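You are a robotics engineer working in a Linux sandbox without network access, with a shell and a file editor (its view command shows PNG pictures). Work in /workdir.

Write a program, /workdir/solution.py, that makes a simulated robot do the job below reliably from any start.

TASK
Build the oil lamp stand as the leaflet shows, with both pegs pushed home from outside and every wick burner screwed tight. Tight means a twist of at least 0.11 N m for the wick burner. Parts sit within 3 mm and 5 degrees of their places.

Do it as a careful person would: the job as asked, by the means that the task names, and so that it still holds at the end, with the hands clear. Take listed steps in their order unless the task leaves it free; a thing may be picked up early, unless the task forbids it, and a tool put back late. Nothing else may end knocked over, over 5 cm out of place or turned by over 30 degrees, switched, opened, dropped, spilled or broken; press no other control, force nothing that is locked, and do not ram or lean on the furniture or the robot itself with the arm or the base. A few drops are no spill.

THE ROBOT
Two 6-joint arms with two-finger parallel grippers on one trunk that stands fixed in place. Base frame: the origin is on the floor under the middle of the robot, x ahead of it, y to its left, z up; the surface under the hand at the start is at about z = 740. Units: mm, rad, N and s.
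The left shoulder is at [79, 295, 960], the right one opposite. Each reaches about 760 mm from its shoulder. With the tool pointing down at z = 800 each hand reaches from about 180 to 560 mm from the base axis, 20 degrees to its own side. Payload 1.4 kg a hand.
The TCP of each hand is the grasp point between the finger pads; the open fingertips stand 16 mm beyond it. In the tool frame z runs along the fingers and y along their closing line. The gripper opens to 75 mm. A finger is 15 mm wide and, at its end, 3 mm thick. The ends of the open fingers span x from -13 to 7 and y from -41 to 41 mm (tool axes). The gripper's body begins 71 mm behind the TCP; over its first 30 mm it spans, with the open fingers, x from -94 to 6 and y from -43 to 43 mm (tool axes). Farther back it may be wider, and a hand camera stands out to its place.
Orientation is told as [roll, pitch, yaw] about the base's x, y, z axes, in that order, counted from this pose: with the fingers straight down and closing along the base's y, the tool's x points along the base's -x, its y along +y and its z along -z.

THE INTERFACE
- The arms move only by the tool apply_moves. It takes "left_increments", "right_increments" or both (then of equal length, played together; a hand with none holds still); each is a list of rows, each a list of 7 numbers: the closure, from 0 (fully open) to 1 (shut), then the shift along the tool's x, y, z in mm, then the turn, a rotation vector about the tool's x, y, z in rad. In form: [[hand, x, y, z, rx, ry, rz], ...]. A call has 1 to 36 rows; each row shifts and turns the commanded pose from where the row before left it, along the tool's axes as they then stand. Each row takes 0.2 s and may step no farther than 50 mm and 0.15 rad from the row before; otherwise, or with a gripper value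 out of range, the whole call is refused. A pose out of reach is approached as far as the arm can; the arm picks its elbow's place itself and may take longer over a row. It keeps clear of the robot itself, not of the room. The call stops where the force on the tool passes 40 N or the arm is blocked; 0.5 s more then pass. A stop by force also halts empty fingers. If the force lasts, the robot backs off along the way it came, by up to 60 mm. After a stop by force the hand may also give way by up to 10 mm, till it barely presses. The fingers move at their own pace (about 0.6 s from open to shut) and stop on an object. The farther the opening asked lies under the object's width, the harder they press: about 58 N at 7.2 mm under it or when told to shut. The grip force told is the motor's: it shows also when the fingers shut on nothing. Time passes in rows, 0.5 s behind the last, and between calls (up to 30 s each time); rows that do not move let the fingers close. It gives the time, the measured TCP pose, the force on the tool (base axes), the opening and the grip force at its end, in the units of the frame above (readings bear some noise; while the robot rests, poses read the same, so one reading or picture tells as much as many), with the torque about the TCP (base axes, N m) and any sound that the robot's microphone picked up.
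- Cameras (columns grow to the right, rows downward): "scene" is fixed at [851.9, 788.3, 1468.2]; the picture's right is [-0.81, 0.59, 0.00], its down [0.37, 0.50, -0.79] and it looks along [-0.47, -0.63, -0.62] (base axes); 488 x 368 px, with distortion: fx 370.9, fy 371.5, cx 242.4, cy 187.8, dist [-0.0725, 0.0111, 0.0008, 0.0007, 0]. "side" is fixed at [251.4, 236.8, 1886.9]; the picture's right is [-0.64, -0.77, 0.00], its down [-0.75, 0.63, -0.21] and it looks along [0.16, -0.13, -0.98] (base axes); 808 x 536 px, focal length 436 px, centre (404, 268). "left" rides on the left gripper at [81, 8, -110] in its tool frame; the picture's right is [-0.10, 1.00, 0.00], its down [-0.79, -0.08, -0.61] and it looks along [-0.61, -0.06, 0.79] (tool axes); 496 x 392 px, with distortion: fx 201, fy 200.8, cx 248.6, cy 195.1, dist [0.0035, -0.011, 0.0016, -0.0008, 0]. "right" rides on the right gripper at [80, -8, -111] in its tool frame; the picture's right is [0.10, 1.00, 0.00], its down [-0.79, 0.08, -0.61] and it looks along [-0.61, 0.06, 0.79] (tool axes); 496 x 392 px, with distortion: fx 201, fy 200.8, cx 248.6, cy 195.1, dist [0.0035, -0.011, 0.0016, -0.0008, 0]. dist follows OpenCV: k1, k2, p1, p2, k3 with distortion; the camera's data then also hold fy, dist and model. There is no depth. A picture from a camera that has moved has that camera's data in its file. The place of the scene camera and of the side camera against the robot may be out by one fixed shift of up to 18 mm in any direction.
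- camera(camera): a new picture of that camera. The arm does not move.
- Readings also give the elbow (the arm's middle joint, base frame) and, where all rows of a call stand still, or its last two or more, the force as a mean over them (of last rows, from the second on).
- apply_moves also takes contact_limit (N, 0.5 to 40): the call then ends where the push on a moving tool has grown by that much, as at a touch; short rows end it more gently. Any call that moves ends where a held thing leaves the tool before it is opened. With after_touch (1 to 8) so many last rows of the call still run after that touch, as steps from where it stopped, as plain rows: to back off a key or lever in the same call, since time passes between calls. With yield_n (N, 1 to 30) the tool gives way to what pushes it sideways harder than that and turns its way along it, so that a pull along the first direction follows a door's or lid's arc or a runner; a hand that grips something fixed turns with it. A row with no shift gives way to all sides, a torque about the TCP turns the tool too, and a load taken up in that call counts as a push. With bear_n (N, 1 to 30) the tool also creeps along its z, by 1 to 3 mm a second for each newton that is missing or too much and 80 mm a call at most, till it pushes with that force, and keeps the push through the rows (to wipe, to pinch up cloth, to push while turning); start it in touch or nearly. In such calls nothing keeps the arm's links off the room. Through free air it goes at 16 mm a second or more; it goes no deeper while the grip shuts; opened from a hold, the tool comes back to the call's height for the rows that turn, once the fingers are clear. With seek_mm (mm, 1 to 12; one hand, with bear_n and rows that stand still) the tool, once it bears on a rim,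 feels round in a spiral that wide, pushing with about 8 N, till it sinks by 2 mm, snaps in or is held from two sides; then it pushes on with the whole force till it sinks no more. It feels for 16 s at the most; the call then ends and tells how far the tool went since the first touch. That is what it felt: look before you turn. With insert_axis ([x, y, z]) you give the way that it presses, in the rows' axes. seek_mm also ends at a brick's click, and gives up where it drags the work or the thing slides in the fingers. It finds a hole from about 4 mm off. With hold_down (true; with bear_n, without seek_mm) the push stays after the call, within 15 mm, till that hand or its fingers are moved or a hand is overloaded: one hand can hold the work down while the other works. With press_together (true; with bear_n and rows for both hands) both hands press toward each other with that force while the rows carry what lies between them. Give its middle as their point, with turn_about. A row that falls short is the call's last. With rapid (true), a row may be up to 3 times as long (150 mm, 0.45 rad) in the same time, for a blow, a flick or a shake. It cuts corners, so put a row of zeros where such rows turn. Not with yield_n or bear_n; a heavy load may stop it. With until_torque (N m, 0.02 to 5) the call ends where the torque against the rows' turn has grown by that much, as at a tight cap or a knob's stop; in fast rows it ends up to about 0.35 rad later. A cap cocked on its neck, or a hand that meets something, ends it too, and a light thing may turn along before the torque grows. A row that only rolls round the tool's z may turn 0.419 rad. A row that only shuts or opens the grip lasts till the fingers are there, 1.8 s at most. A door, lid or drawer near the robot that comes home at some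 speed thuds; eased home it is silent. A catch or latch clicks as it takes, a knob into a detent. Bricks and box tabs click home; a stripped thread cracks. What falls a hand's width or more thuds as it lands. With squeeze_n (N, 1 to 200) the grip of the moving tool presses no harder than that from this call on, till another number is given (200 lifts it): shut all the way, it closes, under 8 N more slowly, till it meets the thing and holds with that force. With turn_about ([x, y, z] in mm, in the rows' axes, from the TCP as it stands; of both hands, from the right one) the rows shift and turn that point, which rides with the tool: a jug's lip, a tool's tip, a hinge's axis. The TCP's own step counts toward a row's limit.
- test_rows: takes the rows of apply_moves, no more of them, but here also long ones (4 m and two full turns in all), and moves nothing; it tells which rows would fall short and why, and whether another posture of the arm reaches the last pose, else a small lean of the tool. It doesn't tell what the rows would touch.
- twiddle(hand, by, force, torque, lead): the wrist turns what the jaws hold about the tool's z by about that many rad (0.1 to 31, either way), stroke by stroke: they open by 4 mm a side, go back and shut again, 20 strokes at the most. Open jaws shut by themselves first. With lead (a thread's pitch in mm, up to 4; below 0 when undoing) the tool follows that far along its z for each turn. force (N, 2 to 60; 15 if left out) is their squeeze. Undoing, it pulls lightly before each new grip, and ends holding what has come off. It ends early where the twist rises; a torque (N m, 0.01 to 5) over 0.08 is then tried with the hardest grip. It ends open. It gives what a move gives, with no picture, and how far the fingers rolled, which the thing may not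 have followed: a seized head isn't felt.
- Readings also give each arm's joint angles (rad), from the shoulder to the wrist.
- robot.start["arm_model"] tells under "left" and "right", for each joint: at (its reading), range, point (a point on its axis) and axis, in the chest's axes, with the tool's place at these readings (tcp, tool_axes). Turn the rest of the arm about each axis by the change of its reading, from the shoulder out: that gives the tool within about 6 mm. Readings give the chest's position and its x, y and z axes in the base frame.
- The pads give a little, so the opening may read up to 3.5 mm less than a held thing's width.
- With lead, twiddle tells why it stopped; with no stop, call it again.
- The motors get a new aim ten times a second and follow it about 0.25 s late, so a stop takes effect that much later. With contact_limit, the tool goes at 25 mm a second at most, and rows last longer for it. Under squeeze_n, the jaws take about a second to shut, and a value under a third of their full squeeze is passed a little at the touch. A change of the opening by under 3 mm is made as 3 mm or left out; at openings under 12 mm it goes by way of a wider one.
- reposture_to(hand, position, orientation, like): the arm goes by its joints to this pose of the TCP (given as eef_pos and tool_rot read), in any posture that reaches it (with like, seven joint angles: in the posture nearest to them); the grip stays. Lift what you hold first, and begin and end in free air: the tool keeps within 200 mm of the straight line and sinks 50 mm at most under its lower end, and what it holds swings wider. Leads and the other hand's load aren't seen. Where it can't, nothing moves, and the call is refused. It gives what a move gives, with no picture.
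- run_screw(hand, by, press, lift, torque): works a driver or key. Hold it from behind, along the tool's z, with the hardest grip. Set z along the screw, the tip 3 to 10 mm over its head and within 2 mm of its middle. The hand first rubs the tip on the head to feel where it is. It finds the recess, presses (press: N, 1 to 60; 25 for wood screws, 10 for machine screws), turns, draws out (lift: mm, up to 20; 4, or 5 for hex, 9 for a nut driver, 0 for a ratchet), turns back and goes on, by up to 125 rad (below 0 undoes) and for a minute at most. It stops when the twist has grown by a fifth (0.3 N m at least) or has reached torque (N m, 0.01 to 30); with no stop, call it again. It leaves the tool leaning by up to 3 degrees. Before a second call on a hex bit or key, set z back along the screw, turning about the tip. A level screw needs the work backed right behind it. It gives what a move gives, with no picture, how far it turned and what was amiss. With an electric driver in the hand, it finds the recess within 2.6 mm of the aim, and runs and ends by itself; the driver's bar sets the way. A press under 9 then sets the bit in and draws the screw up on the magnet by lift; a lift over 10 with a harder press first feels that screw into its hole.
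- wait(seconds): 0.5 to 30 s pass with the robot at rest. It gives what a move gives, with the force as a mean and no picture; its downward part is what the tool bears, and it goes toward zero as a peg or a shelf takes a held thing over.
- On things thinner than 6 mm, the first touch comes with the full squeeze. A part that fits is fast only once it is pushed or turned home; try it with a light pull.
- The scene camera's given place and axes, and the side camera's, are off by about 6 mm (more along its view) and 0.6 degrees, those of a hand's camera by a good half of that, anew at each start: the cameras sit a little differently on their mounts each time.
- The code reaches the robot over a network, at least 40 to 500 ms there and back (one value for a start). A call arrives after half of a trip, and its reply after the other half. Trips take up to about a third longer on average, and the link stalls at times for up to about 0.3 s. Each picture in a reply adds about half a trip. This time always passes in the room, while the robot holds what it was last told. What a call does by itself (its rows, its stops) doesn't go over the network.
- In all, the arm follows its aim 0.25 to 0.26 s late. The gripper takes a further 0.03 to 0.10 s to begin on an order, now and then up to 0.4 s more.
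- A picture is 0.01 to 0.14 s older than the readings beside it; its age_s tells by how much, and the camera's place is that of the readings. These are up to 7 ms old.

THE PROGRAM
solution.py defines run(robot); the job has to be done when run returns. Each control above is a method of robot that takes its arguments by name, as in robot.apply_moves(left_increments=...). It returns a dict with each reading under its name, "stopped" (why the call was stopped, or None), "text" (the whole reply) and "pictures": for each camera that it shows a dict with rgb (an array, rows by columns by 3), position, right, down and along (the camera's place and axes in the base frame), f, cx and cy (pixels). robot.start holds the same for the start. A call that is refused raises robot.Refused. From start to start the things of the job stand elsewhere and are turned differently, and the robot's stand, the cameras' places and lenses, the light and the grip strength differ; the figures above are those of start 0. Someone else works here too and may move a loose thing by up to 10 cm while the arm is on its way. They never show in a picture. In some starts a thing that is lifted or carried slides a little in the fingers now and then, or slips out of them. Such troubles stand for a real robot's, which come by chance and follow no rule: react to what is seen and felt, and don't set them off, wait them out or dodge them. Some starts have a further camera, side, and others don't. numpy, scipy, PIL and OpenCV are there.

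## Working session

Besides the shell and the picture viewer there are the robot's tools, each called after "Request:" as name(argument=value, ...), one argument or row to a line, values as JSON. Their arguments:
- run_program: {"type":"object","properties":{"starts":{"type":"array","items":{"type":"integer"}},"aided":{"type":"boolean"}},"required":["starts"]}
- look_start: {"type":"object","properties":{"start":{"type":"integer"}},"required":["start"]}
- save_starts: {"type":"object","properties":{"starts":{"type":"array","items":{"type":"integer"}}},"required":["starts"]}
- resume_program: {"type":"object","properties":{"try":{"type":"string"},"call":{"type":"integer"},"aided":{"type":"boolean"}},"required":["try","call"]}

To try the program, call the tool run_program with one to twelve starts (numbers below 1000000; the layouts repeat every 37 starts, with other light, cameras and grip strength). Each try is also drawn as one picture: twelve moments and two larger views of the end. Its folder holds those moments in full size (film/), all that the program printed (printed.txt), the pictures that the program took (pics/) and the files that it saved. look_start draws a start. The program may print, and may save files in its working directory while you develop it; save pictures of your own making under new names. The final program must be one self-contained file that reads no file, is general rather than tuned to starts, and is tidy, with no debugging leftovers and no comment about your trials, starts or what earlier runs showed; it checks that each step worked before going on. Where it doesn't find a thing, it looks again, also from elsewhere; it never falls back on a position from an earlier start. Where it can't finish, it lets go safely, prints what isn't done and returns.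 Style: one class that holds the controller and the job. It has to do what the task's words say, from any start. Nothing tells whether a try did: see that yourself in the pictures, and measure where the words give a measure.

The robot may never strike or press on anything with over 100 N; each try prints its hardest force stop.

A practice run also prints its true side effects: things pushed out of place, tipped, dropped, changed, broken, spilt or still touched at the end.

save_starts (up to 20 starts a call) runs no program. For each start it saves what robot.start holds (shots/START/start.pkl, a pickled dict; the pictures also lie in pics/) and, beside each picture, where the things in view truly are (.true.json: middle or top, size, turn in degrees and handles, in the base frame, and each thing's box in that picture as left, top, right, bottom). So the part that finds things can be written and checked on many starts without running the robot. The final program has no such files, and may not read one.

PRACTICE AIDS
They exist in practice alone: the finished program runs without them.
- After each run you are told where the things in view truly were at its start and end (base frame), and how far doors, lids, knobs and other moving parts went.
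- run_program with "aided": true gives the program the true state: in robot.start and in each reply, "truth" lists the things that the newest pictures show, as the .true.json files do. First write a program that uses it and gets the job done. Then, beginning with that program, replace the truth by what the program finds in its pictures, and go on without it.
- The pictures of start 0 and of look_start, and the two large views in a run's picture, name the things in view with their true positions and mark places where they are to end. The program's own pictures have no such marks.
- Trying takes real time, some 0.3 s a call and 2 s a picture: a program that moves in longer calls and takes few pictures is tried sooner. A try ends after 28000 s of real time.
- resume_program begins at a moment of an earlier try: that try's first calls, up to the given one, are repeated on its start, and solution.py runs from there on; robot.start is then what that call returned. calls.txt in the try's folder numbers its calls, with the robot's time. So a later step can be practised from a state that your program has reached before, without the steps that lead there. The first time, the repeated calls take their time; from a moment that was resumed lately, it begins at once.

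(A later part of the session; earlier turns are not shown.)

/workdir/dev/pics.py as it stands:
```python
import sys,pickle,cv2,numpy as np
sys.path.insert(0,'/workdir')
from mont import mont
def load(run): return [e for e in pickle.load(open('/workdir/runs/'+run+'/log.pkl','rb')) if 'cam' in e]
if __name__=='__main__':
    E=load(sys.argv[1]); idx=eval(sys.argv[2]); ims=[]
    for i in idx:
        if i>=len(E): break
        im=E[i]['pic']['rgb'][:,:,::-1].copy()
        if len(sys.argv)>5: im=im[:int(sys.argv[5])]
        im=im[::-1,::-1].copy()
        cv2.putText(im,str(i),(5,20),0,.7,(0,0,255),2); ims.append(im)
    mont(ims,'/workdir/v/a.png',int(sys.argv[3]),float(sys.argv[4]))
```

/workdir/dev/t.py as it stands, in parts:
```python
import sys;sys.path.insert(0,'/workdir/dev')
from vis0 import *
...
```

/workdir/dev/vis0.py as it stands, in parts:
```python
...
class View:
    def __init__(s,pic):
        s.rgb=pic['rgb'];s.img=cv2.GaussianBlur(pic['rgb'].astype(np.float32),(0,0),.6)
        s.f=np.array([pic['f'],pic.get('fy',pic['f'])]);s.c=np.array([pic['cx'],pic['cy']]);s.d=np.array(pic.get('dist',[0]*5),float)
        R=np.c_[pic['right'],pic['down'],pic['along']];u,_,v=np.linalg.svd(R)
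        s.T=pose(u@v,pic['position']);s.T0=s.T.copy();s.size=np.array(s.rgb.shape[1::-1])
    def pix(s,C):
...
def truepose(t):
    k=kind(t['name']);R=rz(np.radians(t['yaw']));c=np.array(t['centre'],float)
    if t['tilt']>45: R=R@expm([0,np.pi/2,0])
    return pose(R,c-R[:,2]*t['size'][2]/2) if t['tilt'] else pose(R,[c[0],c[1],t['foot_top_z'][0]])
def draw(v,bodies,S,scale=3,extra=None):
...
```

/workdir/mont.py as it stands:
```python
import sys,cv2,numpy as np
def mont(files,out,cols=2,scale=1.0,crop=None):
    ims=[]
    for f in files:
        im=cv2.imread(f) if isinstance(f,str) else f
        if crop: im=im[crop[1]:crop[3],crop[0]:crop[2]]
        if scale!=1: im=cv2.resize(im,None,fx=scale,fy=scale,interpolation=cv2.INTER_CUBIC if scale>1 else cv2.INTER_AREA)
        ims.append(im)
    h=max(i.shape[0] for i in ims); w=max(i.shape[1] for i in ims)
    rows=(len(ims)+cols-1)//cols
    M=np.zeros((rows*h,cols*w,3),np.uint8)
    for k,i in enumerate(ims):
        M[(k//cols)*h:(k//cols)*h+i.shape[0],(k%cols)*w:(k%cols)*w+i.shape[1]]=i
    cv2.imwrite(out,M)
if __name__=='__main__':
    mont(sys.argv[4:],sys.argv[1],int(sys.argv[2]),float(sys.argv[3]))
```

View /workdir/v/a.png

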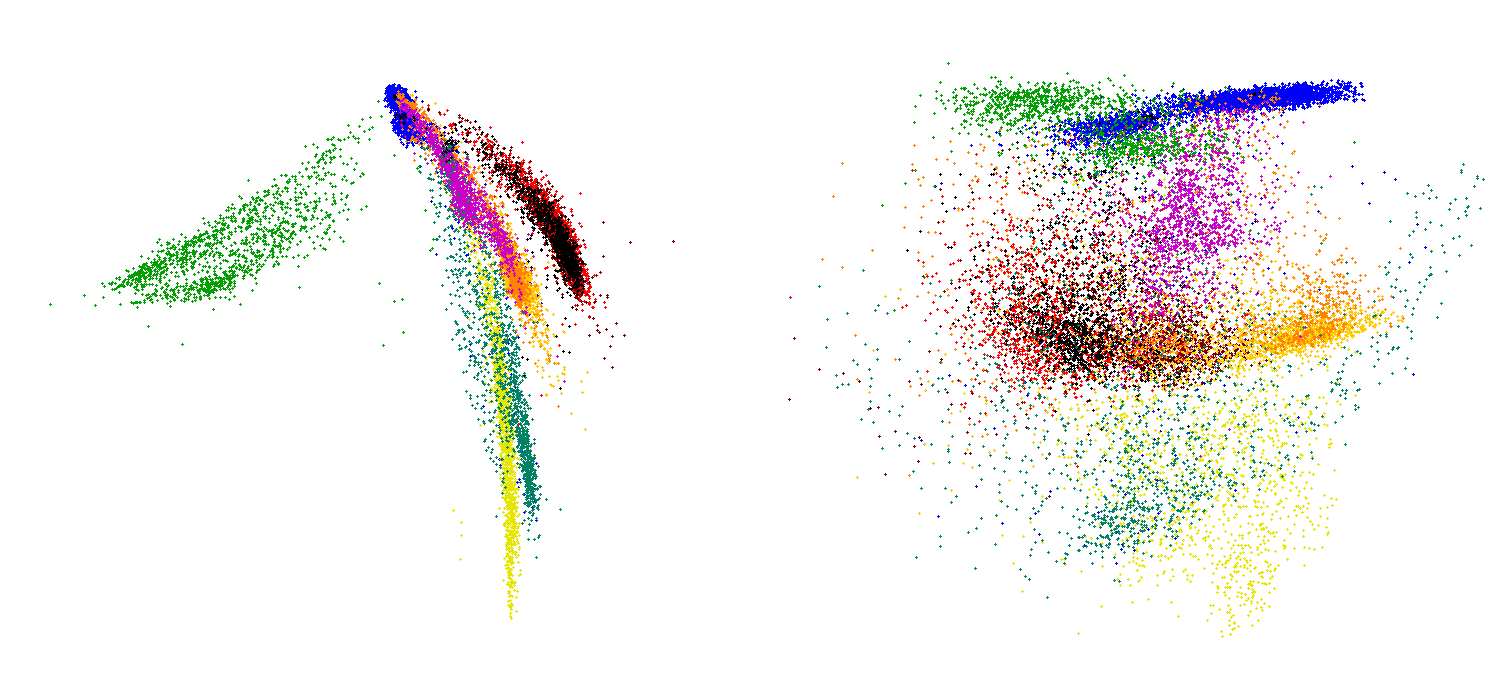

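```bash
cd /workdir; mkdir -p src; cat > src/a_geo.py <<'E'
"""Builds the oil lamp stand of the leaflet with two arms and their hand cameras.

Edge models of the parts are fitted to every picture. One Kalman filter holds the
poses of all parts and the errors of both arms, so that a held part can be brought
over its seat by sight. Units are mm, rad, N and s; poses are 4 x 4 matrices.
"""
import itertools
from types import SimpleNamespace as Record

import cv2
import numpy as np
from scipy import ndimage
from scipy.spatial.transform import Rotation

X, Y, Z = np.eye(3)
TABLE = 740.0
CLOTH = 2.3  # what is seen of the table lies this far above what carries the parts


# ---------------------------------------------------------------- rigid motion

def unit(vector):
    return vector / np.maximum(np.linalg.norm(vector, axis=-1, keepdims=True), 1e-9)


def skew(vector):
    return np.tensordot(vector, np.cross(np.eye(3)[:, None], np.eye(3)), 1).swapaxes(-1, -2)


def pose(rotation=np.eye(3), place=(0, 0, 0)):
    place = np.asarray(place, float)
    result = np.zeros(np.broadcast_shapes(rotation.shape[:-2], place.shape[:-1]) + (4, 4))
    result[..., :3, :3], result[..., :3, 3], result[..., 3, 3] = rotation, place, 1
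    return result


def shift(place):
    return pose(place=place)


def spin(vector):
    vector = np.asarray(vector, float)
    angle = np.linalg.norm(vector, axis=-1)[..., None, None]
    cross = skew(unit(vector))
    return pose(np.eye(3) + np.sin(angle) * cross + (1 - np.cos(angle)) * cross @ cross)


def inverse(frame):
    back = frame[..., :3, :3].swapaxes(-1, -2)
    return pose(back, -(back @ frame[..., :3, 3:])[..., 0])


def apply(frame, points):
    return points @ frame[..., :3, :3].swapaxes(-1, -2) + frame[..., None, :3, 3]


def nudged(frame, step):
    """The frame shifted by step[:3] and turned about its own origin by step[3:]."""
    return pose(spin(step[..., 3:])[..., :3, :3] @ frame[..., :3, :3],
                frame[..., :3, 3] + step[..., :3])


def difference(frame, origin):
    """The step that takes origin to frame."""
    turn = Rotation.from_matrix(frame[:3, :3] @ origin[:3, :3].T).as_rotvec()
    return np.r_[frame[:3, 3] - origin[:3, 3], turn]


def lever(offset):
    """Maps a step of one frame to the step of a frame that rides on it at this offset."""
    result = np.eye(6)
    result[:3, 3:] = -skew(offset)
    return result


def twice(rotation):
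    return np.kron(np.eye(2), rotation)


def spread(along, about):
    """A covariance from the standard deviations of a shift and of a turn."""
    return np.diag(np.r_[np.broadcast_to(along, 3), np.broadcast_to(about, 3)] ** 2.0)


def ramp(value, low, high):
    return np.clip((value - low) / (high - low), 0, 1)


# ---------------------------------------------------------------- the arms

DOWN = spin(np.pi * Y)
SQUARE = np.array([0, 0, 0.5, 0.5, 0.5, 0]) * np.pi  # posture in which the next two are given
PIVOTS = np.array([[0, 0, -41], [20, 0, 0], [20, 0, 264], [265, 0, 324], [265, 0, 250],
                   [265, 0, 214.7]])
TOOL = shift([221, 0, 83.7]) @ DOWN
LOWEST = np.array([-2.583, -1.536, 0.035, -1.536, 0.035, -2.059])
HIGHEST = np.array([3.019, 2.059, 3.054, 1.536, 3.107, 2.059])
STICTION = np.array([6, 20, 18, 14, 10, 11]) * 1e-3  # lag that friction leaves in each joint
OPENING = 75.0


def shoulder(side):
    return np.array([60.0, 300.0 * side, 960.0])


def joint_axes(side):
    return np.array([-side * Z, Y, Y, Y, side * X, side * Z])


def links(side, joints):
    """How each of the six links is displaced from the square posture."""
    turns = shift(PIVOTS) @ spin((joints - SQUARE)[..., None] * joint_axes(side)) @ shift(-PIVOTS)
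    frames = [shift(shoulder(side))]
    for index in range(6):
        frames.append(frames[-1] @ turns[..., index, :, :])
    return np.stack(frames[1:], -3)


def forward(side, joints):
    return links(side, joints)[..., 5, :, :] @ TOOL


def jacobian(side, joints):
    frames = links(side, joints)
    axes = (frames[..., :3, :3] @ joint_axes(side)[..., None])[..., 0]
    reach = (frames[..., 5:, :, :] @ TOOL)[..., :3, 3] - apply(frames, PIVOTS[:, None])[..., 0, :]
    return np.concatenate([np.cross(axes, reach), axes], -1).swapaxes(-1, -2)


def backward(side, tool):
    """Joint angles for tool poses; NaN where the arm is too short."""
    wrist = apply(tool, np.array([[-44, 0, -166.3]]))[..., 0, :] - shoulder(side)
    swing = np.arctan2(wrist[..., 1], wrist[..., 0])
    hand = spin(-swing[..., None] * Z) @ tool @ DOWN
    pitch = np.arctan2(hand[..., 0, 2], hand[..., 2, 2])
    out = np.hypot(wrist[..., 0], wrist[..., 1]) - 20 + 74 * np.sin(pitch)
    up = wrist[..., 2] + 74 * np.cos(pitch)
    upper, fore = 264.0, np.hypot(245, 60)
    cosine = (out ** 2 + up ** 2 - upper ** 2 - fore ** 2) / (2 * upper * fore)
    bend = np.arccos(np.where(np.abs(cosine) < 1, cosine, np.nan))
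    lift = np.arctan2(out, up) - np.arctan2(fore * np.sin(bend), upper + fore * np.cos(bend))
    elbow = bend + np.arctan2(60, 245)
    return np.stack([-side * swing, lift, elbow, pitch - lift - elbow + np.pi,
                     np.pi / 2 - side * np.arcsin(np.clip(hand[..., 1, 2], -1, 1)),
                     side * np.arctan2(hand[..., 1, 0], hand[..., 1, 1])], -1)


def sag(side, joints):
    """The lever of the hand's weight about each joint, in units of half a metre."""
    turns = jacobian(side, joints)
    offset = (forward(side, joints)[..., :3, :3] @ [-44, 0, -100])[..., None, :]
    return (turns[..., 2, :] + np.cross(turns[..., 3:, :].swapaxes(-1, -2), offset)[..., 2]) / 500


def aimed(place, heading, tilt):
    """A tool pose that closes level, faces the heading and leans forward by the tilt."""
    heading, tilt = np.asarray(heading, float), np.asarray(tilt, float)
    return shift(place) @ spin(heading[..., None] * Z) @ spin(-tilt[..., None] * Y) @ DOWN


# ---------------------------------------------------------------- shapes

OUTLINE, RIM, CREASE, SHEET = range(4)


def edge_rows(points, along, first, second, sort):
    """Samples of an edge: place, direction, the normals of its two faces, and its sort."""
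    return np.column_stack([*(np.broadcast_to(part, points.shape)
                              for part in (points, along, first, second)),
                            np.full(len(points), sort)])


def line(start, end, first, second, sort=OUTLINE):
    start, end = np.asarray(start, float), np.asarray(end, float)
    length = np.linalg.norm(end - start)
    points = start + np.linspace(1, length - 1, max(2, int(length / 2)))[:, None] * unit(end - start)
    return Record(edges=edge_rows(points, unit(end - start), first, second, sort))


def ring(centre, radius, normal, sort=OUTLINE, arc=(0, 2 * np.pi), slope=0.0):
    count = int(max(16, radius * (arc[1] - arc[0]) / 2))
    first = X if abs(normal[2]) > 0.5 else Z
    angles = np.linspace(*arc, count, endpoint=False)[:, None]
    out = np.cos(angles) * first + np.sin(angles) * np.cross(normal, first)
    return Record(edges=edge_rows(centre + radius * out, np.cross(normal, out),
                                  unit(normal + slope * out), out * np.sign(radius), sort))


def block(length, width, low, high, foot=True):
    half, centre = np.array([length, width, high - low]) / 2, (low + high) / 2 * Z
    edges = []
    for along, first, second in ((X, Y, Z), (Y, X, Z), (Z, X, Y)):
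        for one, two in itertools.product((first, -first), (second, -second)):
            middle = centre + half * (one + two)
            if foot or two[2] >= 0:
                edges.append(line(middle - half * along, middle + half * along, one, two).edges)
    return Record(edges=np.concatenate(edges), solid=np.r_[centre, half, 0])


def drum(radius, low, high, foot=True, slope=0.0):
    rings = [ring(high * Z, radius, Z, slope=slope)] + [ring(low * Z, radius, -Z)] * foot
    return Record(edges=np.concatenate([each.edges for each in rings]), wall=(radius, low, high),
                  solid=np.r_[(low + high) / 2 * Z, radius, radius, (high - low) / 2, 1])


def slot(centre, length, width):
    half = np.array([length, width, 0]) / 2
    sides = [line(centre + half * (out - along), centre + half * (out + along), Z, out, RIM)
             for out, along in ((X, Y), (-X, Y), (Y, X), (-Y, X))]
    return Record(edges=np.concatenate([each.edges for each in sides]))


def crescent():
    arcs = [ring(161.5 * Z, 22, Y, SHEET, (0.9, 5.4)), ring(169 * Z, -16.5, Y, SHEET, (-1.9, 1.9))]
    return Record(edges=np.concatenate([each.edges for each in arcs]),
                  solid=np.r_[158 * Z, 22, 2, 19, 0])


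def shape(colour, *pieces):
    edges = np.concatenate([piece.edges for piece in pieces])
    cells = np.floor(edges[:, :3] / 6)
    return Record(colour=colour, edges=edges,
                  walls=[piece.wall for piece in pieces if hasattr(piece, "wall")],
                  solids=np.array([piece.solid for piece in pieces if hasattr(piece, "solid")]),
                  skin=edges[np.unique(cells, axis=0, return_index=True)[1], :3])


POST_AT = 178.0
LAMPS_AT = {-125.0: "green", -48.0: "yellow", 48.0: "yellow", 125.0: "green"}
LAMP = drum(22, 0, 41), drum(9, 41, 52, foot=False)
SHAPES = {
    "base": shape("walnut", block(420, 100, 0, 30),
                  *(slot(x * X + 30 * Z, 24.8, 36.6) for x in (-POST_AT, POST_AT))),
    "rail": shape("beech", block(404, 56, 0, 18), ring(18 * Z, 7.2, Z, RIM),
                  *(slot(x * X + 18 * Z, 20.8, 22.8) for x in (-POST_AT, POST_AT)),
                  *(ring(x * X + 18 * Z, 22.8, Z, RIM) for x in LAMPS_AT)),
    "post": shape("walnut", block(24, 36, 0, 70), block(20, 22, 70, 112, foot=False),
                  *(ring(10 * out + 98 * Z, 4.2, out, RIM) for out in (X, -X))),
    "peg": shape("beech", drum(4, 0, 30), block(16, 16, 30, 52)),
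    "green": shape("green", *LAMP),
    "yellow": shape("yellow", *LAMP),
    "burner": shape("yellow", drum(15, 0, 13.6, slope=0.3), drum(3.2, 20, 35, foot=False)),
    "chimney": shape("glass", drum(19, 0, 62)),
    "finial": shape("walnut", drum(7, 0, 128), crescent()),
}

# One finger in the tool frame, with y counted from its gripping face.
FINGER = np.array([[-75, 0, -85], [-38, 0, -38], [-18, 0, -4.7], [-7, 0, 8.3], [6, 0, 9],
                   [6, 2, 9], [3, 7, -13], [6, 23.3, -56], [7, 23.3, -68], [6, 23.3, -76],
                   [-50, 23, -85]])


def on_fingers(points, gap):
    return [(points + gap / 2 * Y) * [1, side, 1] for side in (1, -1)]


def finger_shape(gap):
    edges = []
    for side, corners in zip((1, -1), on_fingers(FINGER, gap)):
        for index, out in ((1, -1), (2, -1), (5, 1), (6, 1), (7, 1)):
            edges.append(line(corners[index], corners[index + 1], X, side * out * Y, SHEET))
    return shape("black", *edges)


def solids_of(bodies):
    """The boxes and cylinders of (shape, pose) pairs, ready for ray and distance tests."""
    rows = [(frame, solid) for form, frame in bodies for solid in form.solids]
    frames = np.array([frame for frame, _ in rows]).reshape(-1, 4, 4)
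    sizes = np.array([solid for _, solid in rows]).reshape(-1, 7)
    return Record(into=shift(-sizes[:, :3]) @ inverse(frames), half=sizes[:, None, 3:6],
                  round=sizes[:, 6] > 0)


def distance(points, solids):
    """Signed distance of each point from the nearest solid."""
    nearest = np.full(len(points), 1e3)
    for into, half, is_round in zip(solids.into, solids.half[:, 0], solids.round):
        x, y, z = np.abs(into[:3, :3] @ points.T + into[:3, 3:])
        x, y = (np.hypot(x, y) - half[0], -1e3) if is_round else (x - half[0], y - half[1])
        z = z - half[2]
        outside = np.sqrt(np.maximum(x, 0) ** 2 + np.maximum(y, 0) ** 2 + np.maximum(z, 0) ** 2)
        nearest = np.minimum(nearest, outside + np.minimum(np.maximum(np.maximum(x, y), z), 0))
    return nearest


def hidden(points, eye, solids):
    """Which points have a solid between them and the eye."""
    start = apply(solids.into, points)
    way = apply(solids.into, eye[None]) - start + 1e-9
    half = solids.half - 0.4
    one, two = (-half - start) / way, (half - start) / way
    enter, leave = np.minimum(one, two).max(-1), np.maximum(one, two).min(-1)
    flat = (way[..., :2] ** 2).sum(-1)
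    middle = -(start[..., :2] * way[..., :2]).sum(-1) / flat
    chord = np.sqrt(np.maximum(
        middle ** 2 - ((start[..., :2] ** 2).sum(-1) - half[..., 0] ** 2) / flat, 0))
    chord[~solids.round] = np.inf
    enter, leave = np.maximum(enter, middle - chord), np.minimum(leave, middle + chord)
    return ((leave > np.maximum(enter, 0)) & (enter < 1)).any(0)


def visible_edges(form, eye):
    """Rows of place, direction, outward normal and sort for an eye in the shape's frame."""
    rows = form.edges
    sight = unit(eye - rows[:, :3])
    first, second = (sight * rows[:, 6:9]).sum(1), (sight * rows[:, 9:12]).sum(1)
    sort = rows[:, 12].copy()
    out = rows[:, 9:12] * np.where(sort == RIM, -1, 1)[:, None]
    out += rows[:, 6:9] * (sort == OUTLINE)[:, None]
    keep = np.where(sort == RIM, first > 0.15, (np.maximum(first, second) > 0.02) | (sort == SHEET))
    crease = (sort == OUTLINE) & (first > 0) & (second > 0)
    keep &= ~(crease & (np.minimum(first, second) < 0.12))
    sort[crease], sort[sort == SHEET] = CREASE, OUTLINE
    result = [np.column_stack([rows[:, :6], out, sort])[keep]]
    for (radius, low, high), side in itertools.product(form.walls, (1, -1)):
        if np.hypot(*eye[:2]) > 1.2 * radius:
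            angle = np.arctan2(eye[1], eye[0]) + side * np.arccos(radius / np.hypot(*eye[:2]))
            out = np.cos(angle) * X + np.sin(angle) * Y
            points = radius * out + np.arange(low + 1, high - 0.5, 2)[:, None] * Z
            result.append(np.column_stack([points, np.tile(np.r_[Z, out, OUTLINE], (len(points), 1))]))
    return np.concatenate(result)


E
cat > src/b_see.py <<'E'
# ---------------------------------------------------------------- pictures

# Hue range in degrees and least saturation of each material, counted from the table's colour.
COLOURS = {"walnut": (41, 72, 0.3), "beech": (26, 40, 0.42), "yellow": (5, 27, 0.5),
           "green": (-78, -25, 0.25), "glass": (22, 48, 0.14)}


def camera_pose(picture):
    axes = np.column_stack([picture[key] for key in ("right", "down", "along")])
    return pose(Rotation.from_matrix(axes).as_matrix(), picture["position"])


def view_of(picture, frame):
    image = cv2.GaussianBlur(picture["rgb"].astype(np.float32), (0, 0), 0.6)
    logs = np.log(image + 10)
    return Record(frame=frame, image=image, size=np.array(image.shape[1::-1]), maps={},
                  focal=np.array([picture["f"], picture.get("fy", picture["f"])]),
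                  centre=np.array([picture["cx"], picture["cy"]]),
                  lens=np.array(picture.get("dist", np.zeros(5)), float),
                  chroma=logs[..., ::2] - logs[..., 1:2],
                  covered=np.zeros(image.shape[:2], np.uint8))


def depth(view, points):
    return (points - view.frame[:3, 3]) @ view.frame[:3, 2]


def project(view, points):
    local = (points - view.frame[:3, 3]) @ view.frame[:3, :3]
    flat = local[..., :2] / np.maximum(local[..., 2:], 1e-3)
    flat /= np.maximum(np.abs(flat).max(-1, keepdims=True) / 8, 1)
    x, y = np.clip(flat[..., 0], -1.4, 1.4), np.clip(flat[..., 1], -1.1, 1.1)
    k1, k2, p1, p2, k3 = view.lens
    square = x * x + y * y
    flat *= (1 + square * (k1 + square * (k2 + square * k3)))[..., None]
    flat += np.stack([2 * p1 * x * y + p2 * (square + 2 * x * x),
                      2 * p2 * x * y + p1 * (square + 2 * y * y)], -1)
    return flat * view.focal + view.centre


def on_level(view, pixels, height):
    """Where the rays of these pixels meet a level plane."""
    matrix = np.diag([*view.focal, 1.0])
    matrix[:2, 2] = view.centre
    flat = cv2.undistortPoints(np.reshape(pixels, (-1, 1, 2)).astype(float), matrix, view.lens)[:, 0]
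    rays = np.column_stack([flat, np.ones(len(flat))]) @ view.frame[:3, :3].T
    return view.frame[:3, 3] + rays * (height - view.frame[2, 3]) / np.minimum(rays[:, 2:], -1e-3)


def read(image, pixels):
    grid = np.asarray(pixels, np.float32).reshape(len(pixels), -1, 2)
    values = cv2.remap(image, grid, None, cv2.INTER_LINEAR, borderMode=cv2.BORDER_REPLICATE)
    return values.reshape(pixels.shape[:-1] + image.shape[2:])


def in_sight(view, points):
    pixels = project(view, points)
    inside = (depth(view, points) > 30) & ((pixels > 4) & (pixels < view.size - 5)).all(-1)
    columns, rows = np.clip(np.rint(pixels), 0, view.size - 1).astype(int).T
    return inside & (view.covered[rows, columns] == 0)


def fill(mask, pixels):
    cv2.fillPoly(mask, [np.rint(pixels * 8).astype(np.int32)], 1, shift=3)


def widened(mask, pixels):
    return cv2.dilate(mask, cv2.getStructuringElement(cv2.MORPH_ELLIPSE, (2 * pixels + 1,) * 2))


def likeness(view, colour):
    """For each pixel, how well it matches a material, from 0 to 1."""
    if colour not in view.maps:
        red, blue = (view.chroma - view.table).transpose(2, 0, 1)
        if colour == "black":
            match = ramp(view.image.mean(2), 100, 50) * ramp(np.hypot(red - 0.17, blue + 0.19), 0.22, 0.12)
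        else:
            low, high, least = COLOURS[colour]
            hue = np.degrees(np.arctan2(red, -blue))
            match = (ramp(hue, low - 4, low + 2) * ramp(hue, high + 4, high - 2)
                     * ramp(np.hypot(red, blue), 0.7 * least, 1.3 * least))
        view.maps[colour] = match.astype(np.float32)
    return view.maps[colour]


def edge_tensor(view, blur):
    if blur not in view.maps:
        image = cv2.GaussianBlur(view.image, (0, 0), blur)
        across, down = (cv2.Sobel(image, -1, *order) * (blur + 1) / 8 for order in ((1, 0), (0, 1)))
        view.maps[blur] = np.dstack([(across ** 2).sum(2), (across * down).sum(2), (down ** 2).sum(2)])
    return view.maps[blur]


def edge_samples(view, form, frame, blockers, spacing=2.5):
    """Evenly spaced points on the edges that a shape at this pose shows to the camera."""
    eye = view.frame[:3, 3]
    rows = visible_edges(form, apply(inverse(frame), eye[None])[0])
    points = apply(frame, rows[:, :3])
    sunk = points[:, 2] < TABLE + CLOTH
    points[sunk, 2] = TABLE + CLOTH
    pixels = project(view, points)
    along, out = (project(view, points + 0.2 * rows[:, at:at + 3] @ frame[:3, :3].T) - pixels
                  for at in (3, 6))
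    normals = unit(along) @ [[0, 1], [-1, 0]]
    normals *= np.where((out * normals).sum(1) < 0, -1, 1)[:, None]
    steps = np.cumsum(np.minimum(np.linalg.norm(along, axis=1) * 10 / spacing, 1))
    spaced = np.diff(np.floor(steps), prepend=0) > 0
    keep = np.flatnonzero(spaced & in_sight(view, points))
    if form.colour != "glass":
        spaced[keep] = ~hidden(points[keep], eye, solids_of([(form, frame)]))
        keep = keep[spaced[keep]]
    keep = keep[~hidden(points[keep], eye, blockers)]
    points = points[keep]
    slopes = np.stack([(project(view, points + 0.1 * axis) - pixels[keep]) * 10 for axis in (X, Y, Z)], -1)
    return Record(count=len(keep), share=len(keep) / max(spaced.sum(), 1), pixels=pixels[keep],
                  normals=normals[keep], sort=rows[keep, 9], weight=np.where(sunk[keep], 0.4, 1.0),
                  motion=np.concatenate([slopes, np.cross((points - frame[:3, 3])[:, None], slopes)], -1))


def search(view, form, frame, covariance, blockers, random):
    """The step, within this uncertainty, that best lays a shape over the picture."""
    values, vectors = np.linalg.eigh(covariance)
    root, step = vectors * np.sqrt(np.maximum(values, 0)), np.zeros(6)
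    samples = edge_samples(view, form, frame, blockers)
    if samples.count < 8:
        return step
    pick = np.unique(np.linspace(0, samples.count - 1, 90).astype(int))
    motion, normals, sort = samples.motion[pick] @ root, samples.normals[pick], samples.sort[pick]
    values, vectors = np.linalg.eigh(np.einsum("nia,nib->ab", motion, motion) / len(pick))
    sizes = np.sqrt(np.maximum(values, 1e-9))
    if sizes.max() < 1:
        return step
    motion, colour = (motion @ vectors).reshape(-1, 6), likeness(view, form.colour)
    squares = np.column_stack([normals[:, 0] ** 2, 2 * normals.prod(1), normals[:, 1] ** 2])
    pool = random.normal(size=(int(np.clip(25 * np.maximum(sizes, 1).prod(), 150, 1500)), 6))
    pool *= np.minimum(sizes, 1.3)
    pool[0], grain = 0, max(sizes.max() / 3, 1.0)
    while True:
        pixels = samples.pixels[pick] + (pool @ motion.T).reshape(len(pool), -1, 2)
        probe = np.clip(grain, 2, 5) * normals
        contrast = (read(colour, pixels - probe) - read(colour, pixels + probe)) * (sort == OUTLINE)
        tensor = read(edge_tensor(view, 1.0 if grain < 2 else 2.0), pixels)
        strength = np.sqrt(np.maximum((tensor * squares).sum(2), 0))
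        score = (0.7 * contrast + strength / (strength + 12)).mean(1) - 0.006 * (pool ** 2).sum(1)
        best = pool[np.argsort(-score)[:12]]
        if grain < 0.8:
            return root @ vectors @ best[0]
        noise = random.normal(size=(240, 6)) * np.minimum(grain / sizes, 0.6 * np.minimum(sizes, 1))
        pool, grain = np.concatenate([best, np.tile(best, (20, 1)) + noise]), grain / 1.8


def find_edges(view, samples, colour, reach):
    """For each sample, the offset of the best edge along its normal, and that edge's weight."""
    offsets = np.arange(-reach - 2, reach + 3)
    normals = samples.normals[:, None]
    pixels = samples.pixels[:, None] + offsets[:, None] * normals
    profile = sum(read(view.image, pixels + k * normals @ [[0, 1], [-1, 0]]) for k in (-1, 0, 1)) / 3
    change = profile[:, 2:] - profile[:, :-2]
    size = np.linalg.norm(change, axis=2)
    middle = size[:, 1:-1]
    match = read(likeness(view, colour), pixels)
    sort = samples.sort[:, None]
    favour = np.where(sort == OUTLINE, np.clip(0.6 + match[:, :-4] - match[:, 4:], 0.2, 1.3),
                      np.where((sort == RIM) & (change.sum(2)[:, 1:-1] > 0), 0.1, 1))
    score = ((middle >= size[:, :-2]) & (middle > size[:, 2:]) & (middle > 5)) * favour
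    score *= middle / (middle + 15) * np.exp(-(offsets[2:-2] / reach) ** 2)
    rows, best = np.arange(samples.count), score.argmax(1)
    before, peak, after = (size[rows, best + k] for k in range(3))
    offset = offsets[2 + best] + 0.5 * (before - after) / np.minimum(before - 2 * peak + after, -1e-6)
    weight = peak / (peak + 15) * np.minimum(favour[rows, best] * 1.7, 1)
    return np.where(score[rows, best] > 0, offset, reach), weight * (score[rows, best] > 0)


def fit(view, form, frame, covariance, blockers, random):
    """Fits a shape near a pose. Gives the step found, in information form, and its support."""
    step = search(view, form, frame, covariance, blockers, random)
    for reach in (3, 2):
        samples = edge_samples(view, form, nudged(frame, step), blockers)
        if samples.count < 8:
            return None
        offsets, weights = find_edges(view, samples, form.colour, reach)
        slopes = np.einsum("ni,nia->na", samples.normals, samples.motion)
        wanted = offsets + slopes @ step
        swell = (samples.sort == OUTLINE) * 1.0 - (samples.sort == RIM)  # blur may fatten a shape
        misses = offsets
        for scale in (reach / 2,) * 3 + (reach / 3,) * 3:
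            trust = 1.5 * weights * samples.weight / (1 + (misses / scale) ** 2) ** 2
            trust /= 1 + samples.count / 200
            fat = swell * trust / (swell ** 2 @ trust + 12)
            weighted = slopes.T * trust - np.outer(slopes.T @ fat, swell * trust)
            information, pull = weighted @ slopes, weighted @ wanted
            step = covariance @ np.linalg.solve(np.eye(6) + information @ covariance, pull)
            misses = wanted - slopes @ step
            misses -= swell * (fat @ misses)
    hits = ramp(np.abs(misses), 1.3, 0.7) * ramp(weights, 0.15, 0.45)
    counts = np.where(samples.sort == CREASE, 0.3, 1.0) * samples.weight
    inside = read(likeness(view, form.colour), (samples.pixels - 2 * samples.normals)[:, None])[:, 0]
    outline = samples.sort == OUTLINE
    return Record(step=step, information=information, pull=pull, count=samples.count,
                  share=samples.share, support=hits @ counts / counts.sum(),
                  colour=inside[outline].mean() if outline.any() else 0.5,
                  error=np.sqrt(hits @ misses ** 2 / max(hits.sum(), 1)))


E
cat > src/c_est.py <<'E'
# ---------------------------------------------------------------- controller and job

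PLAY = np.array([1.2, 1.2, 1.5, 2.5, 2.5, 3.0]) * 1e-3  # joint error that no calibration explains
MODEL_ERROR = spread(0.12, 0.0012)


class LampStand:
    """The controller of both arms, and the job."""

    def __init__(self, robot):
        self.robot, self.reading = robot, robot.start
        self.random = np.random.default_rng(0)
        self.covariance, self.nodes, self.things = np.zeros((0, 0)), [], []
        self.arms = [self.new_arm("left", 1), self.new_arm("right", -1)]

    # ------------------------------------------------------------ estimation

    def new_node(self, covariance, **fields):
        """Adds six unknowns to the filter: a frame on a parent, or one value for each joint."""
        count = len(self.covariance)
        self.covariance = np.pad(self.covariance, (0, 6))
        self.covariance[count:, count:] = covariance
        self.nodes.append(Record(at=slice(count, count + 6), **fields))
        return self.nodes[-1]

    def new_arm(self, name, side):
        start = self.robot.start
        read_pose = pose(Rotation.from_euler("xyz", start[name + "_tool_rot"]).as_matrix(),
                         start[name + "_eef_pos"]) @ DOWN
        arm = Record(name=name, side=side, joints=backward(side, read_pose), closure=0.0, load=None,
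                     mount=inverse(read_pose) @ camera_pose(start["pictures"][name]), table=None)
        arm.aim = arm.joints.copy()
        arm.offset, arm.give, arm.play = (
            self.new_node(np.diag(size ** 2), value=np.zeros(6))
            for size in (np.array([15, 20, 20, 35, 35, 35]) * 1e-3,
                         np.array([0, 8, 8, 25, 25, 0]) * 1e-3, PLAY))
        arm.foot = self.new_node(spread(2, 0.002), parent=None, frame=shift(shoulder(side)))
        arm.tool = self.new_node(spread(2, 0.015), parent=arm, frame=np.eye(4))
        arm.camera = self.new_node(spread(2.5, 0.006), parent=arm.tool, frame=arm.mount)
        return arm

    def true_joints(self, arm, joints):
        return joints + arm.offset.value + arm.play.value + arm.give.value * sag(arm.side, joints)

    def locate(self, node):
        """The pose of a node in the room, and how it depends on the filter's unknowns."""
        if node is None:
            return np.eye(4), np.zeros((6, len(self.covariance)))
        is_arm = hasattr(node, "joints")
        parent, slopes = self.locate(node.foot if is_arm else node.parent)
        if is_arm:
            joints = self.true_joints(node, node.joints)
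            frame = parent @ shift(-shoulder(node.side)) @ forward(node.side, joints)
            turns = jacobian(node.side, joints)
            own = [(node.offset, turns), (node.play, turns),
                   (node.give, turns * sag(node.side, joints))]
        else:
            frame, own = parent @ node.frame, [(node, np.eye(6))]
        slopes = lever(frame[:3, 3] - parent[:3, 3]) @ slopes
        for unknown, effect in own:
            slopes[:, unknown.at] += twice(parent[:3, :3]) @ effect
        return frame, slopes

    def where(self, node):
        return self.locate(node)[0]

    def relative(self, node, other):
        """The pose of a node, and how its place against another node depends on the unknowns."""
        (frame, slopes), (origin, others) = self.locate(node), self.locate(other)
        return frame, slopes - lever(frame[:3, 3] - origin[:3, 3]) @ others

    def update(self, slopes, information, pull):
        """One Kalman step, with a measurement in information form."""
        cross = self.covariance @ slopes.T
        gain = cross @ np.linalg.inv(np.eye(6) + information @ (slopes @ cross + MODEL_ERROR))
        self.covariance -= gain @ information @ cross.T
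        self.covariance = (self.covariance + self.covariance.T) / 2
        steps = gain @ pull
        for node in self.nodes:
            if hasattr(node, "value"):
                node.value = node.value + steps[node.at]
            else:
                node.frame = nudged(node.frame, steps[node.at])

    def loosen(self, node, covariance):
        """Makes a node less certain, by a covariance in the room's axes."""
        axes = twice(self.where(node.parent)[:3, :3])
        self.covariance[node.at, node.at] += axes.T @ covariance @ axes

    def attach(self, node, parent):
        """Lets a node ride on another from now on, where it now is."""
        frame, slopes = self.relative(node, parent)
        origin = self.where(parent)
        change = np.eye(len(self.covariance))
        change[node.at] = twice(origin[:3, :3].T) @ slopes
        self.covariance = change @ self.covariance @ change.T
        node.parent, node.frame = parent, inverse(origin) @ frame

    def assume(self, node, parent, frame, covariance):
        """Forgets where a node was and puts it at a frame on a parent."""
        self.covariance[node.at], self.covariance[:, node.at] = 0, 0
        node.parent, node.frame = parent, frame
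        self.loosen(node, covariance)

    def note_joints(self, arm, joints):
        """Takes over new joint readings; the play changes as the joints travel."""
        travel = np.abs(joints - arm.joints)
        kept = np.exp(-travel / 0.4 - travel.sum() / 1.5)
        arm.joints, arm.play.value = joints, arm.play.value * kept
        self.covariance[arm.play.at] *= kept[:, None]
        self.covariance[:, arm.play.at] *= kept
        self.covariance[arm.play.at, arm.play.at] += np.diag((1 - kept ** 2) * PLAY ** 2)

    def new_thing(self, kind, frame, covariance):
        thing = self.new_node(covariance, kind=kind, shape=SHAPES[kind], parent=None, frame=frame,
                              hits=0, misses=0, seen=None)
        self.things.append(thing)
        return thing

    # ------------------------------------------------------------ seeing

    def gap(self, arm):
        return float(self.reading[arm.name + "_finger_gap"])

    def snap(self, arm, picture=None):
        """A picture of a hand camera, with the hand's own fingers masked out."""
        picture = picture or self.robot.camera(camera=arm.name)["pictures"][arm.name]
        self.note_joints(arm, backward(arm.side, camera_pose(picture) @ inverse(arm.mount)))
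        view = view_of(picture, self.where(arm.camera))
        view.arm, tool, gap = arm, self.where(arm.tool), self.gap(arm)
        slider = np.array([[7, 23, -68.5], [7, -35, -68.5], [7, -35, -90], [7, 23, -90]]) + gap / 2 * Y
        housing = np.array([[-5, -44, -72], [-5, 44, -72], [-5, 50, -130], [-5, -50, -130]])
        for corners in (*on_fingers(FINGER, gap), slider, housing):
            fill(view.covered, project(view, apply(tool, corners)))
        view.covered = widened(view.covered, 3)
        self.note_table(view)
        return view

    def note_table(self, view):
        """Finds the table's colour, which all other colours are counted from."""
        grid = np.mgrid[220:760:10, -480:480:10, TABLE:TABLE + 1].reshape(3, -1).T
        grid = grid[in_sight(view, grid)]
        colour = view.arm.table
        if len(grid) > 300:
            values = read(view.chroma, project(view, grid)[:, None])[:, 0]
            colour = np.median(values, 0) if colour is None else colour
            for reach in (0.15, 0.08, 0.05):
                near = values[np.linalg.norm(values - colour, axis=1) < reach]
                colour = np.median(near, 0) if len(near) > 150 else colour
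        view.table = view.arm.table = colour

    def calibrate_camera(self, view):
        """Finds where the camera sits on the hand, from the outline of the fingers."""
        frame, slopes = self.relative(view.arm.tool, view.arm.camera)
        bare = Record(**{**vars(view), "covered": np.zeros_like(view.covered)})
        found = fit(bare, finger_shape(self.gap(view.arm)), frame,
                    slopes @ self.covariance @ slopes.T + MODEL_ERROR, solids_of([]), self.random)
        if found and found.support > 0.6:
            self.update(slopes, found.information / 4, found.pull / 4)
            view.frame = self.where(view.arm.camera)
        return found

    def blockers(self, but):
        return solids_of([(thing.shape, self.where(thing)) for thing in self.things
                          if thing is not but and thing.kind != "chimney"])

    def measure(self, view, thing, doubt=None):
        """Fits one thing to a view and, if it is there, lets the filter learn from it."""
        frame, slopes = self.relative(thing, view.arm.camera)
        covariance = slopes @ self.covariance @ slopes.T + MODEL_ERROR
        if doubt is not None:
            covariance = covariance + doubt
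        found = fit(view, thing.shape, frame, covariance, self.blockers(thing), self.random)
        if found:
            found.surprise = found.step @ np.linalg.solve(covariance, found.step)
            found.good = (found.support > 0.5 and found.colour > 0.3 and found.surprise < 25
                          and found.count * found.support > 14)
            if found.good:
                if doubt is not None:
                    self.loosen(thing, doubt)
                self.update(slopes, found.information, found.pull)
                view.frame = self.where(view.arm.camera)
        return found

    def track(self, view):
        """Measures all things in a view, the largest first."""
        sizes = [in_sight(view, points).sum() / np.linalg.norm(points - view.frame[:3, 3], axis=1).mean()
                 for points in (apply(self.where(thing), thing.shape.skin) for thing in self.things)]
        for index in np.argsort(sizes)[::-1]:
            thing = self.things[index]
            thing.seen = self.measure(view, thing) if sizes[index] > 0.01 else None

E
cat > build.sh <<'E'
#!/bin/sh
cd /workdir; cat src/[a-z]_*.py > dev/job.py
E
chmod +x build.sh; ./build.sh
cat > dev/dbg.py <<'E'
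import sys,pickle,time;sys.path[:0]=['/workdir/dev','/workdir']
from job import *
import job
from mont import mont
np.set_printoptions(precision=2,suppress=True,linewidth=200)
def kind_of(n):
    for k in('base','rail','post','peg','chimney','finial','burner','green','yellow'):
        if k in n: return k
def true_frame(t):
    k=kind_of(t['name']);R=spin(np.radians(t['yaw'])*Z);c=np.array(t['centre'],float)
    if t['tilt']>45: R=R@spin(Y*np.pi/2*(-1 if k=='peg' else 1));return shift(c-R[:3,2]*t['size'][2]/2)@R
    return shift([c[0],c[1],t['foot_top_z'][0]])@R
def overlay(j,view,scale=2,flip=True,label=''):
    im=cv2.resize(view.image[:,:,::-1].clip(0,255).astype(np.uint8),None,fx=scale,fy=scale,interpolation=cv2.INTER_CUBIC)
    for t in j.things:
        s=edge_samples(view,t.shape,j.where(t),j.blockers(t));col=(0,255,0) if t.seen and t.seen.good else (0,0,255)
        for u in s.pixels: cv2.circle(im,tuple(((u+.5)*scale-.5).round().astype(int)),1 if scale>2 else 0,col,-1)
    c,_=cv2.findContours(cv2.resize(view.covered,None,fx=scale,fy=scale,interpolation=cv2.INTER_NEAREST),cv2.RETR_LIST,cv2.CHAIN_APPROX_NONE);cv2.drawContours(im,c,-1,(255,128,0),1)
    if flip: im=im[::-1,::-1].copy()
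    cv2.putText(im,label,(4,16),0,.55,(0,255,255),1);return im
E
cat > dev/t1.py <<'E'
from dbg import *
from pics import load
run=sys.argv[1];s=int(run.split('start')[1]);st=pickle.load(open(f'/workdir/shots/{s}/start.pkl','rb'))
j=LampStand(Record(start=st));E=load(run);tr={}
for e in E:
    for t in e['truth']: tr[(t['name'],tuple(np.round(np.array(t['centre'])/15)))]=t
rg=np.random.default_rng(1)
for t in tr.values():
    T=true_frame(t);th=j.new_thing(kind_of(t['name']),nudged(T,rg.normal(size=6)*[3,3,0,0,0,.02]),spread([4,4,.1],[.001,.001,.03]));th.true=T
t0=time.time();rows=[];ims=[];ff=[]
for i,e in enumerate(E):
    arm=j.arms[e['cam']=='right'];j.reading=e['o'];v=j.snap(arm,e['pic']);T0=v.frame
    if j.gap(arm)>70 and i%39<6: f=j.calibrate_camera(v);ff.append([f.support,f.error,f.colour])
    j.track(v);d=difference(v.frame,T0)
    rows+=[[list(SHAPES).index(t.kind),t.seen.good,t.seen.support,t.seen.colour,t.seen.surprise,t.seen.error,t.seen.count] for t in j.things if t.seen and t.seen.count>25]
    if i%39 in(0,1,5,20,30): print(i,e['cam'],d*[1,1,1,1e3,1e3,1e3],sum(bool(t.seen and t.seen.good) for t in j.things),sum(bool(t.seen) for t in j.things))
    if len(sys.argv)>2 and i in eval(sys.argv[2]): ims.append(overlay(j,v,2,label=str(i)))
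print('time',(time.time()-t0)/len(E),'finger',np.mean(ff,0));rows=np.array(rows,float)
for k,n in enumerate(SHAPES):
    r=rows[rows[:,0]==k]
    if len(r): print(n,len(r),'good %.2f'%r[:,1].mean(),'sup',np.percentile(r[:,2],[10,50]),'col',np.percentile(r[:,3],[10,50]),'surp',np.percentile(r[:,4],[50,90]),'err %.2f'%np.median(r[:,5]),[difference(j.where(t),t.true)[:3].round(1).tolist() for t in j.things if t.kind==n])
for a in j.arms: print(difference(a.camera.frame,a.mount)*[1,1,1,1e3,1e3,1e3],a.offset.value*1e3,a.give.value*1e3,difference(a.tool.frame,np.eye(4))*[1,1,1,1e3,1e3,1e3],a.foot.frame[:3,3]-shoulder(a.side))
if ims: mont(ims,'/workdir/v/a.png',2,1)
E
python dev/t1.py 007_start2 "(3,20,45,60)"
```

```text
0 left [ 0.98 -2.6   4.53 24.03 55.26 28.74] 9 10
1 left [ 0.27  0.26  0.66  0.55  1.2  -1.43] 8 9
5 left [-0.59 -0.5   2.41 -2.38 -5.39 -3.5 ] 8 8
20 left [ 1.14 -0.35  0.19 -2.17 -6.04  3.32] 7 7
30 left [ 0.62 -0.12  0.18 -0.18 -3.86 -1.63] 8 11
39 right [ -1.99   0.57   0.67 -11.91 -36.2   17.75] 8 11
40 right [-0.01 -0.02 -0.42  0.62 -0.23  0.1 ] 7 10
44 right [-1.46  1.68 -1.07 -0.49  5.39  3.86] 8 8
59 right [ 0.14  0.31 -0.14  0.39 -0.93  0.65] 5 7
69 right [-0.06  0.37 -0.01  3.55  0.14  3.07] 8 12
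time 0.11638370538369203 finger [0.84 0.4  0.94]
base 78 good 1.00 sup [0.9  0.99] col [0.95 0.99] surp [0.71 3.73] err 0.21 [[-1.7, 0.4, -0.1]]
rail 78 good 1.00 sup [0.89 0.97] col [0.86 0.97] surp [1.35 6.11] err 0.27 [[-1.8, 0.2, 0.2]]
post 95 good 0.96 sup [0.66 0.81] col [0.88 0.95] surp [0.16 0.92] err 0.41 [[-1.3, 1.1, -0.2], [0.1, -0.3, -0.1]]
peg 78 good 0.41 sup [0.26 0.47] col [0.5  0.64] surp [0.07 0.56] err 0.50 [[-3.1, -1.0, 0.0], [2.4, -1.6, 0.0]]
green 41 good 0.78 sup [0.4  0.75] col [0.57 0.75] surp [0.06 3.38] err 0.51 [[-3.8, 0.4, -0.0], [0.6, 4.2, -0.0]]
yellow 74 good 0.96 sup [0.71 0.82] col [0.55 0.77] surp [0.13 1.06] err 0.41 [[-2.3, 1.8, 0.1], [-0.0, -0.2, 0.2]]
burner 23 good 1.00 sup [0.8  0.84] col [0.52 0.63] surp [0.12 0.54] err 0.34 [[-4.1, -0.2, 0.0]]
chimney 132 good 0.86 sup [0.41 0.68] col [0.69 1.  ] surp [0.05 0.24] err 0.50 [[-2.0, 0.2, -0.1], [-4.1, 2.2, 0.0], [-0.9, 2.6, -0.0], [-1.2, 1.7, -0.0]]
finial 11 good 1.00 sup [0.85 0.89] col [0.94 0.95] surp [0.21 0.75] err 0.23 [[1.3, -0.5, 0.0]]
[ 1.13  0.13 -5.67  0.99 -1.29 -1.06] [-6.46 -2.26  7.75 52.42 22.59 22.52] [  0.    -3.11  -6.44 -38.52  -1.58   0.  ] [ 1.51 -0.73  1.26 -1.    7.44 -5.24] [10.3  -3.64 -3.66]
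[-3.72  2.31 -2.83  0.11 -7.75 -1.68] [  8.98 -11.16   8.82 -32.12  12.17 -12.89] [  0.   -15.81  -2.73 -27.89  -5.25   0.  ] [ 1.05 -0.29  2.31  2.76 -3.93 -2.25] [-5. -1.  1.]
```

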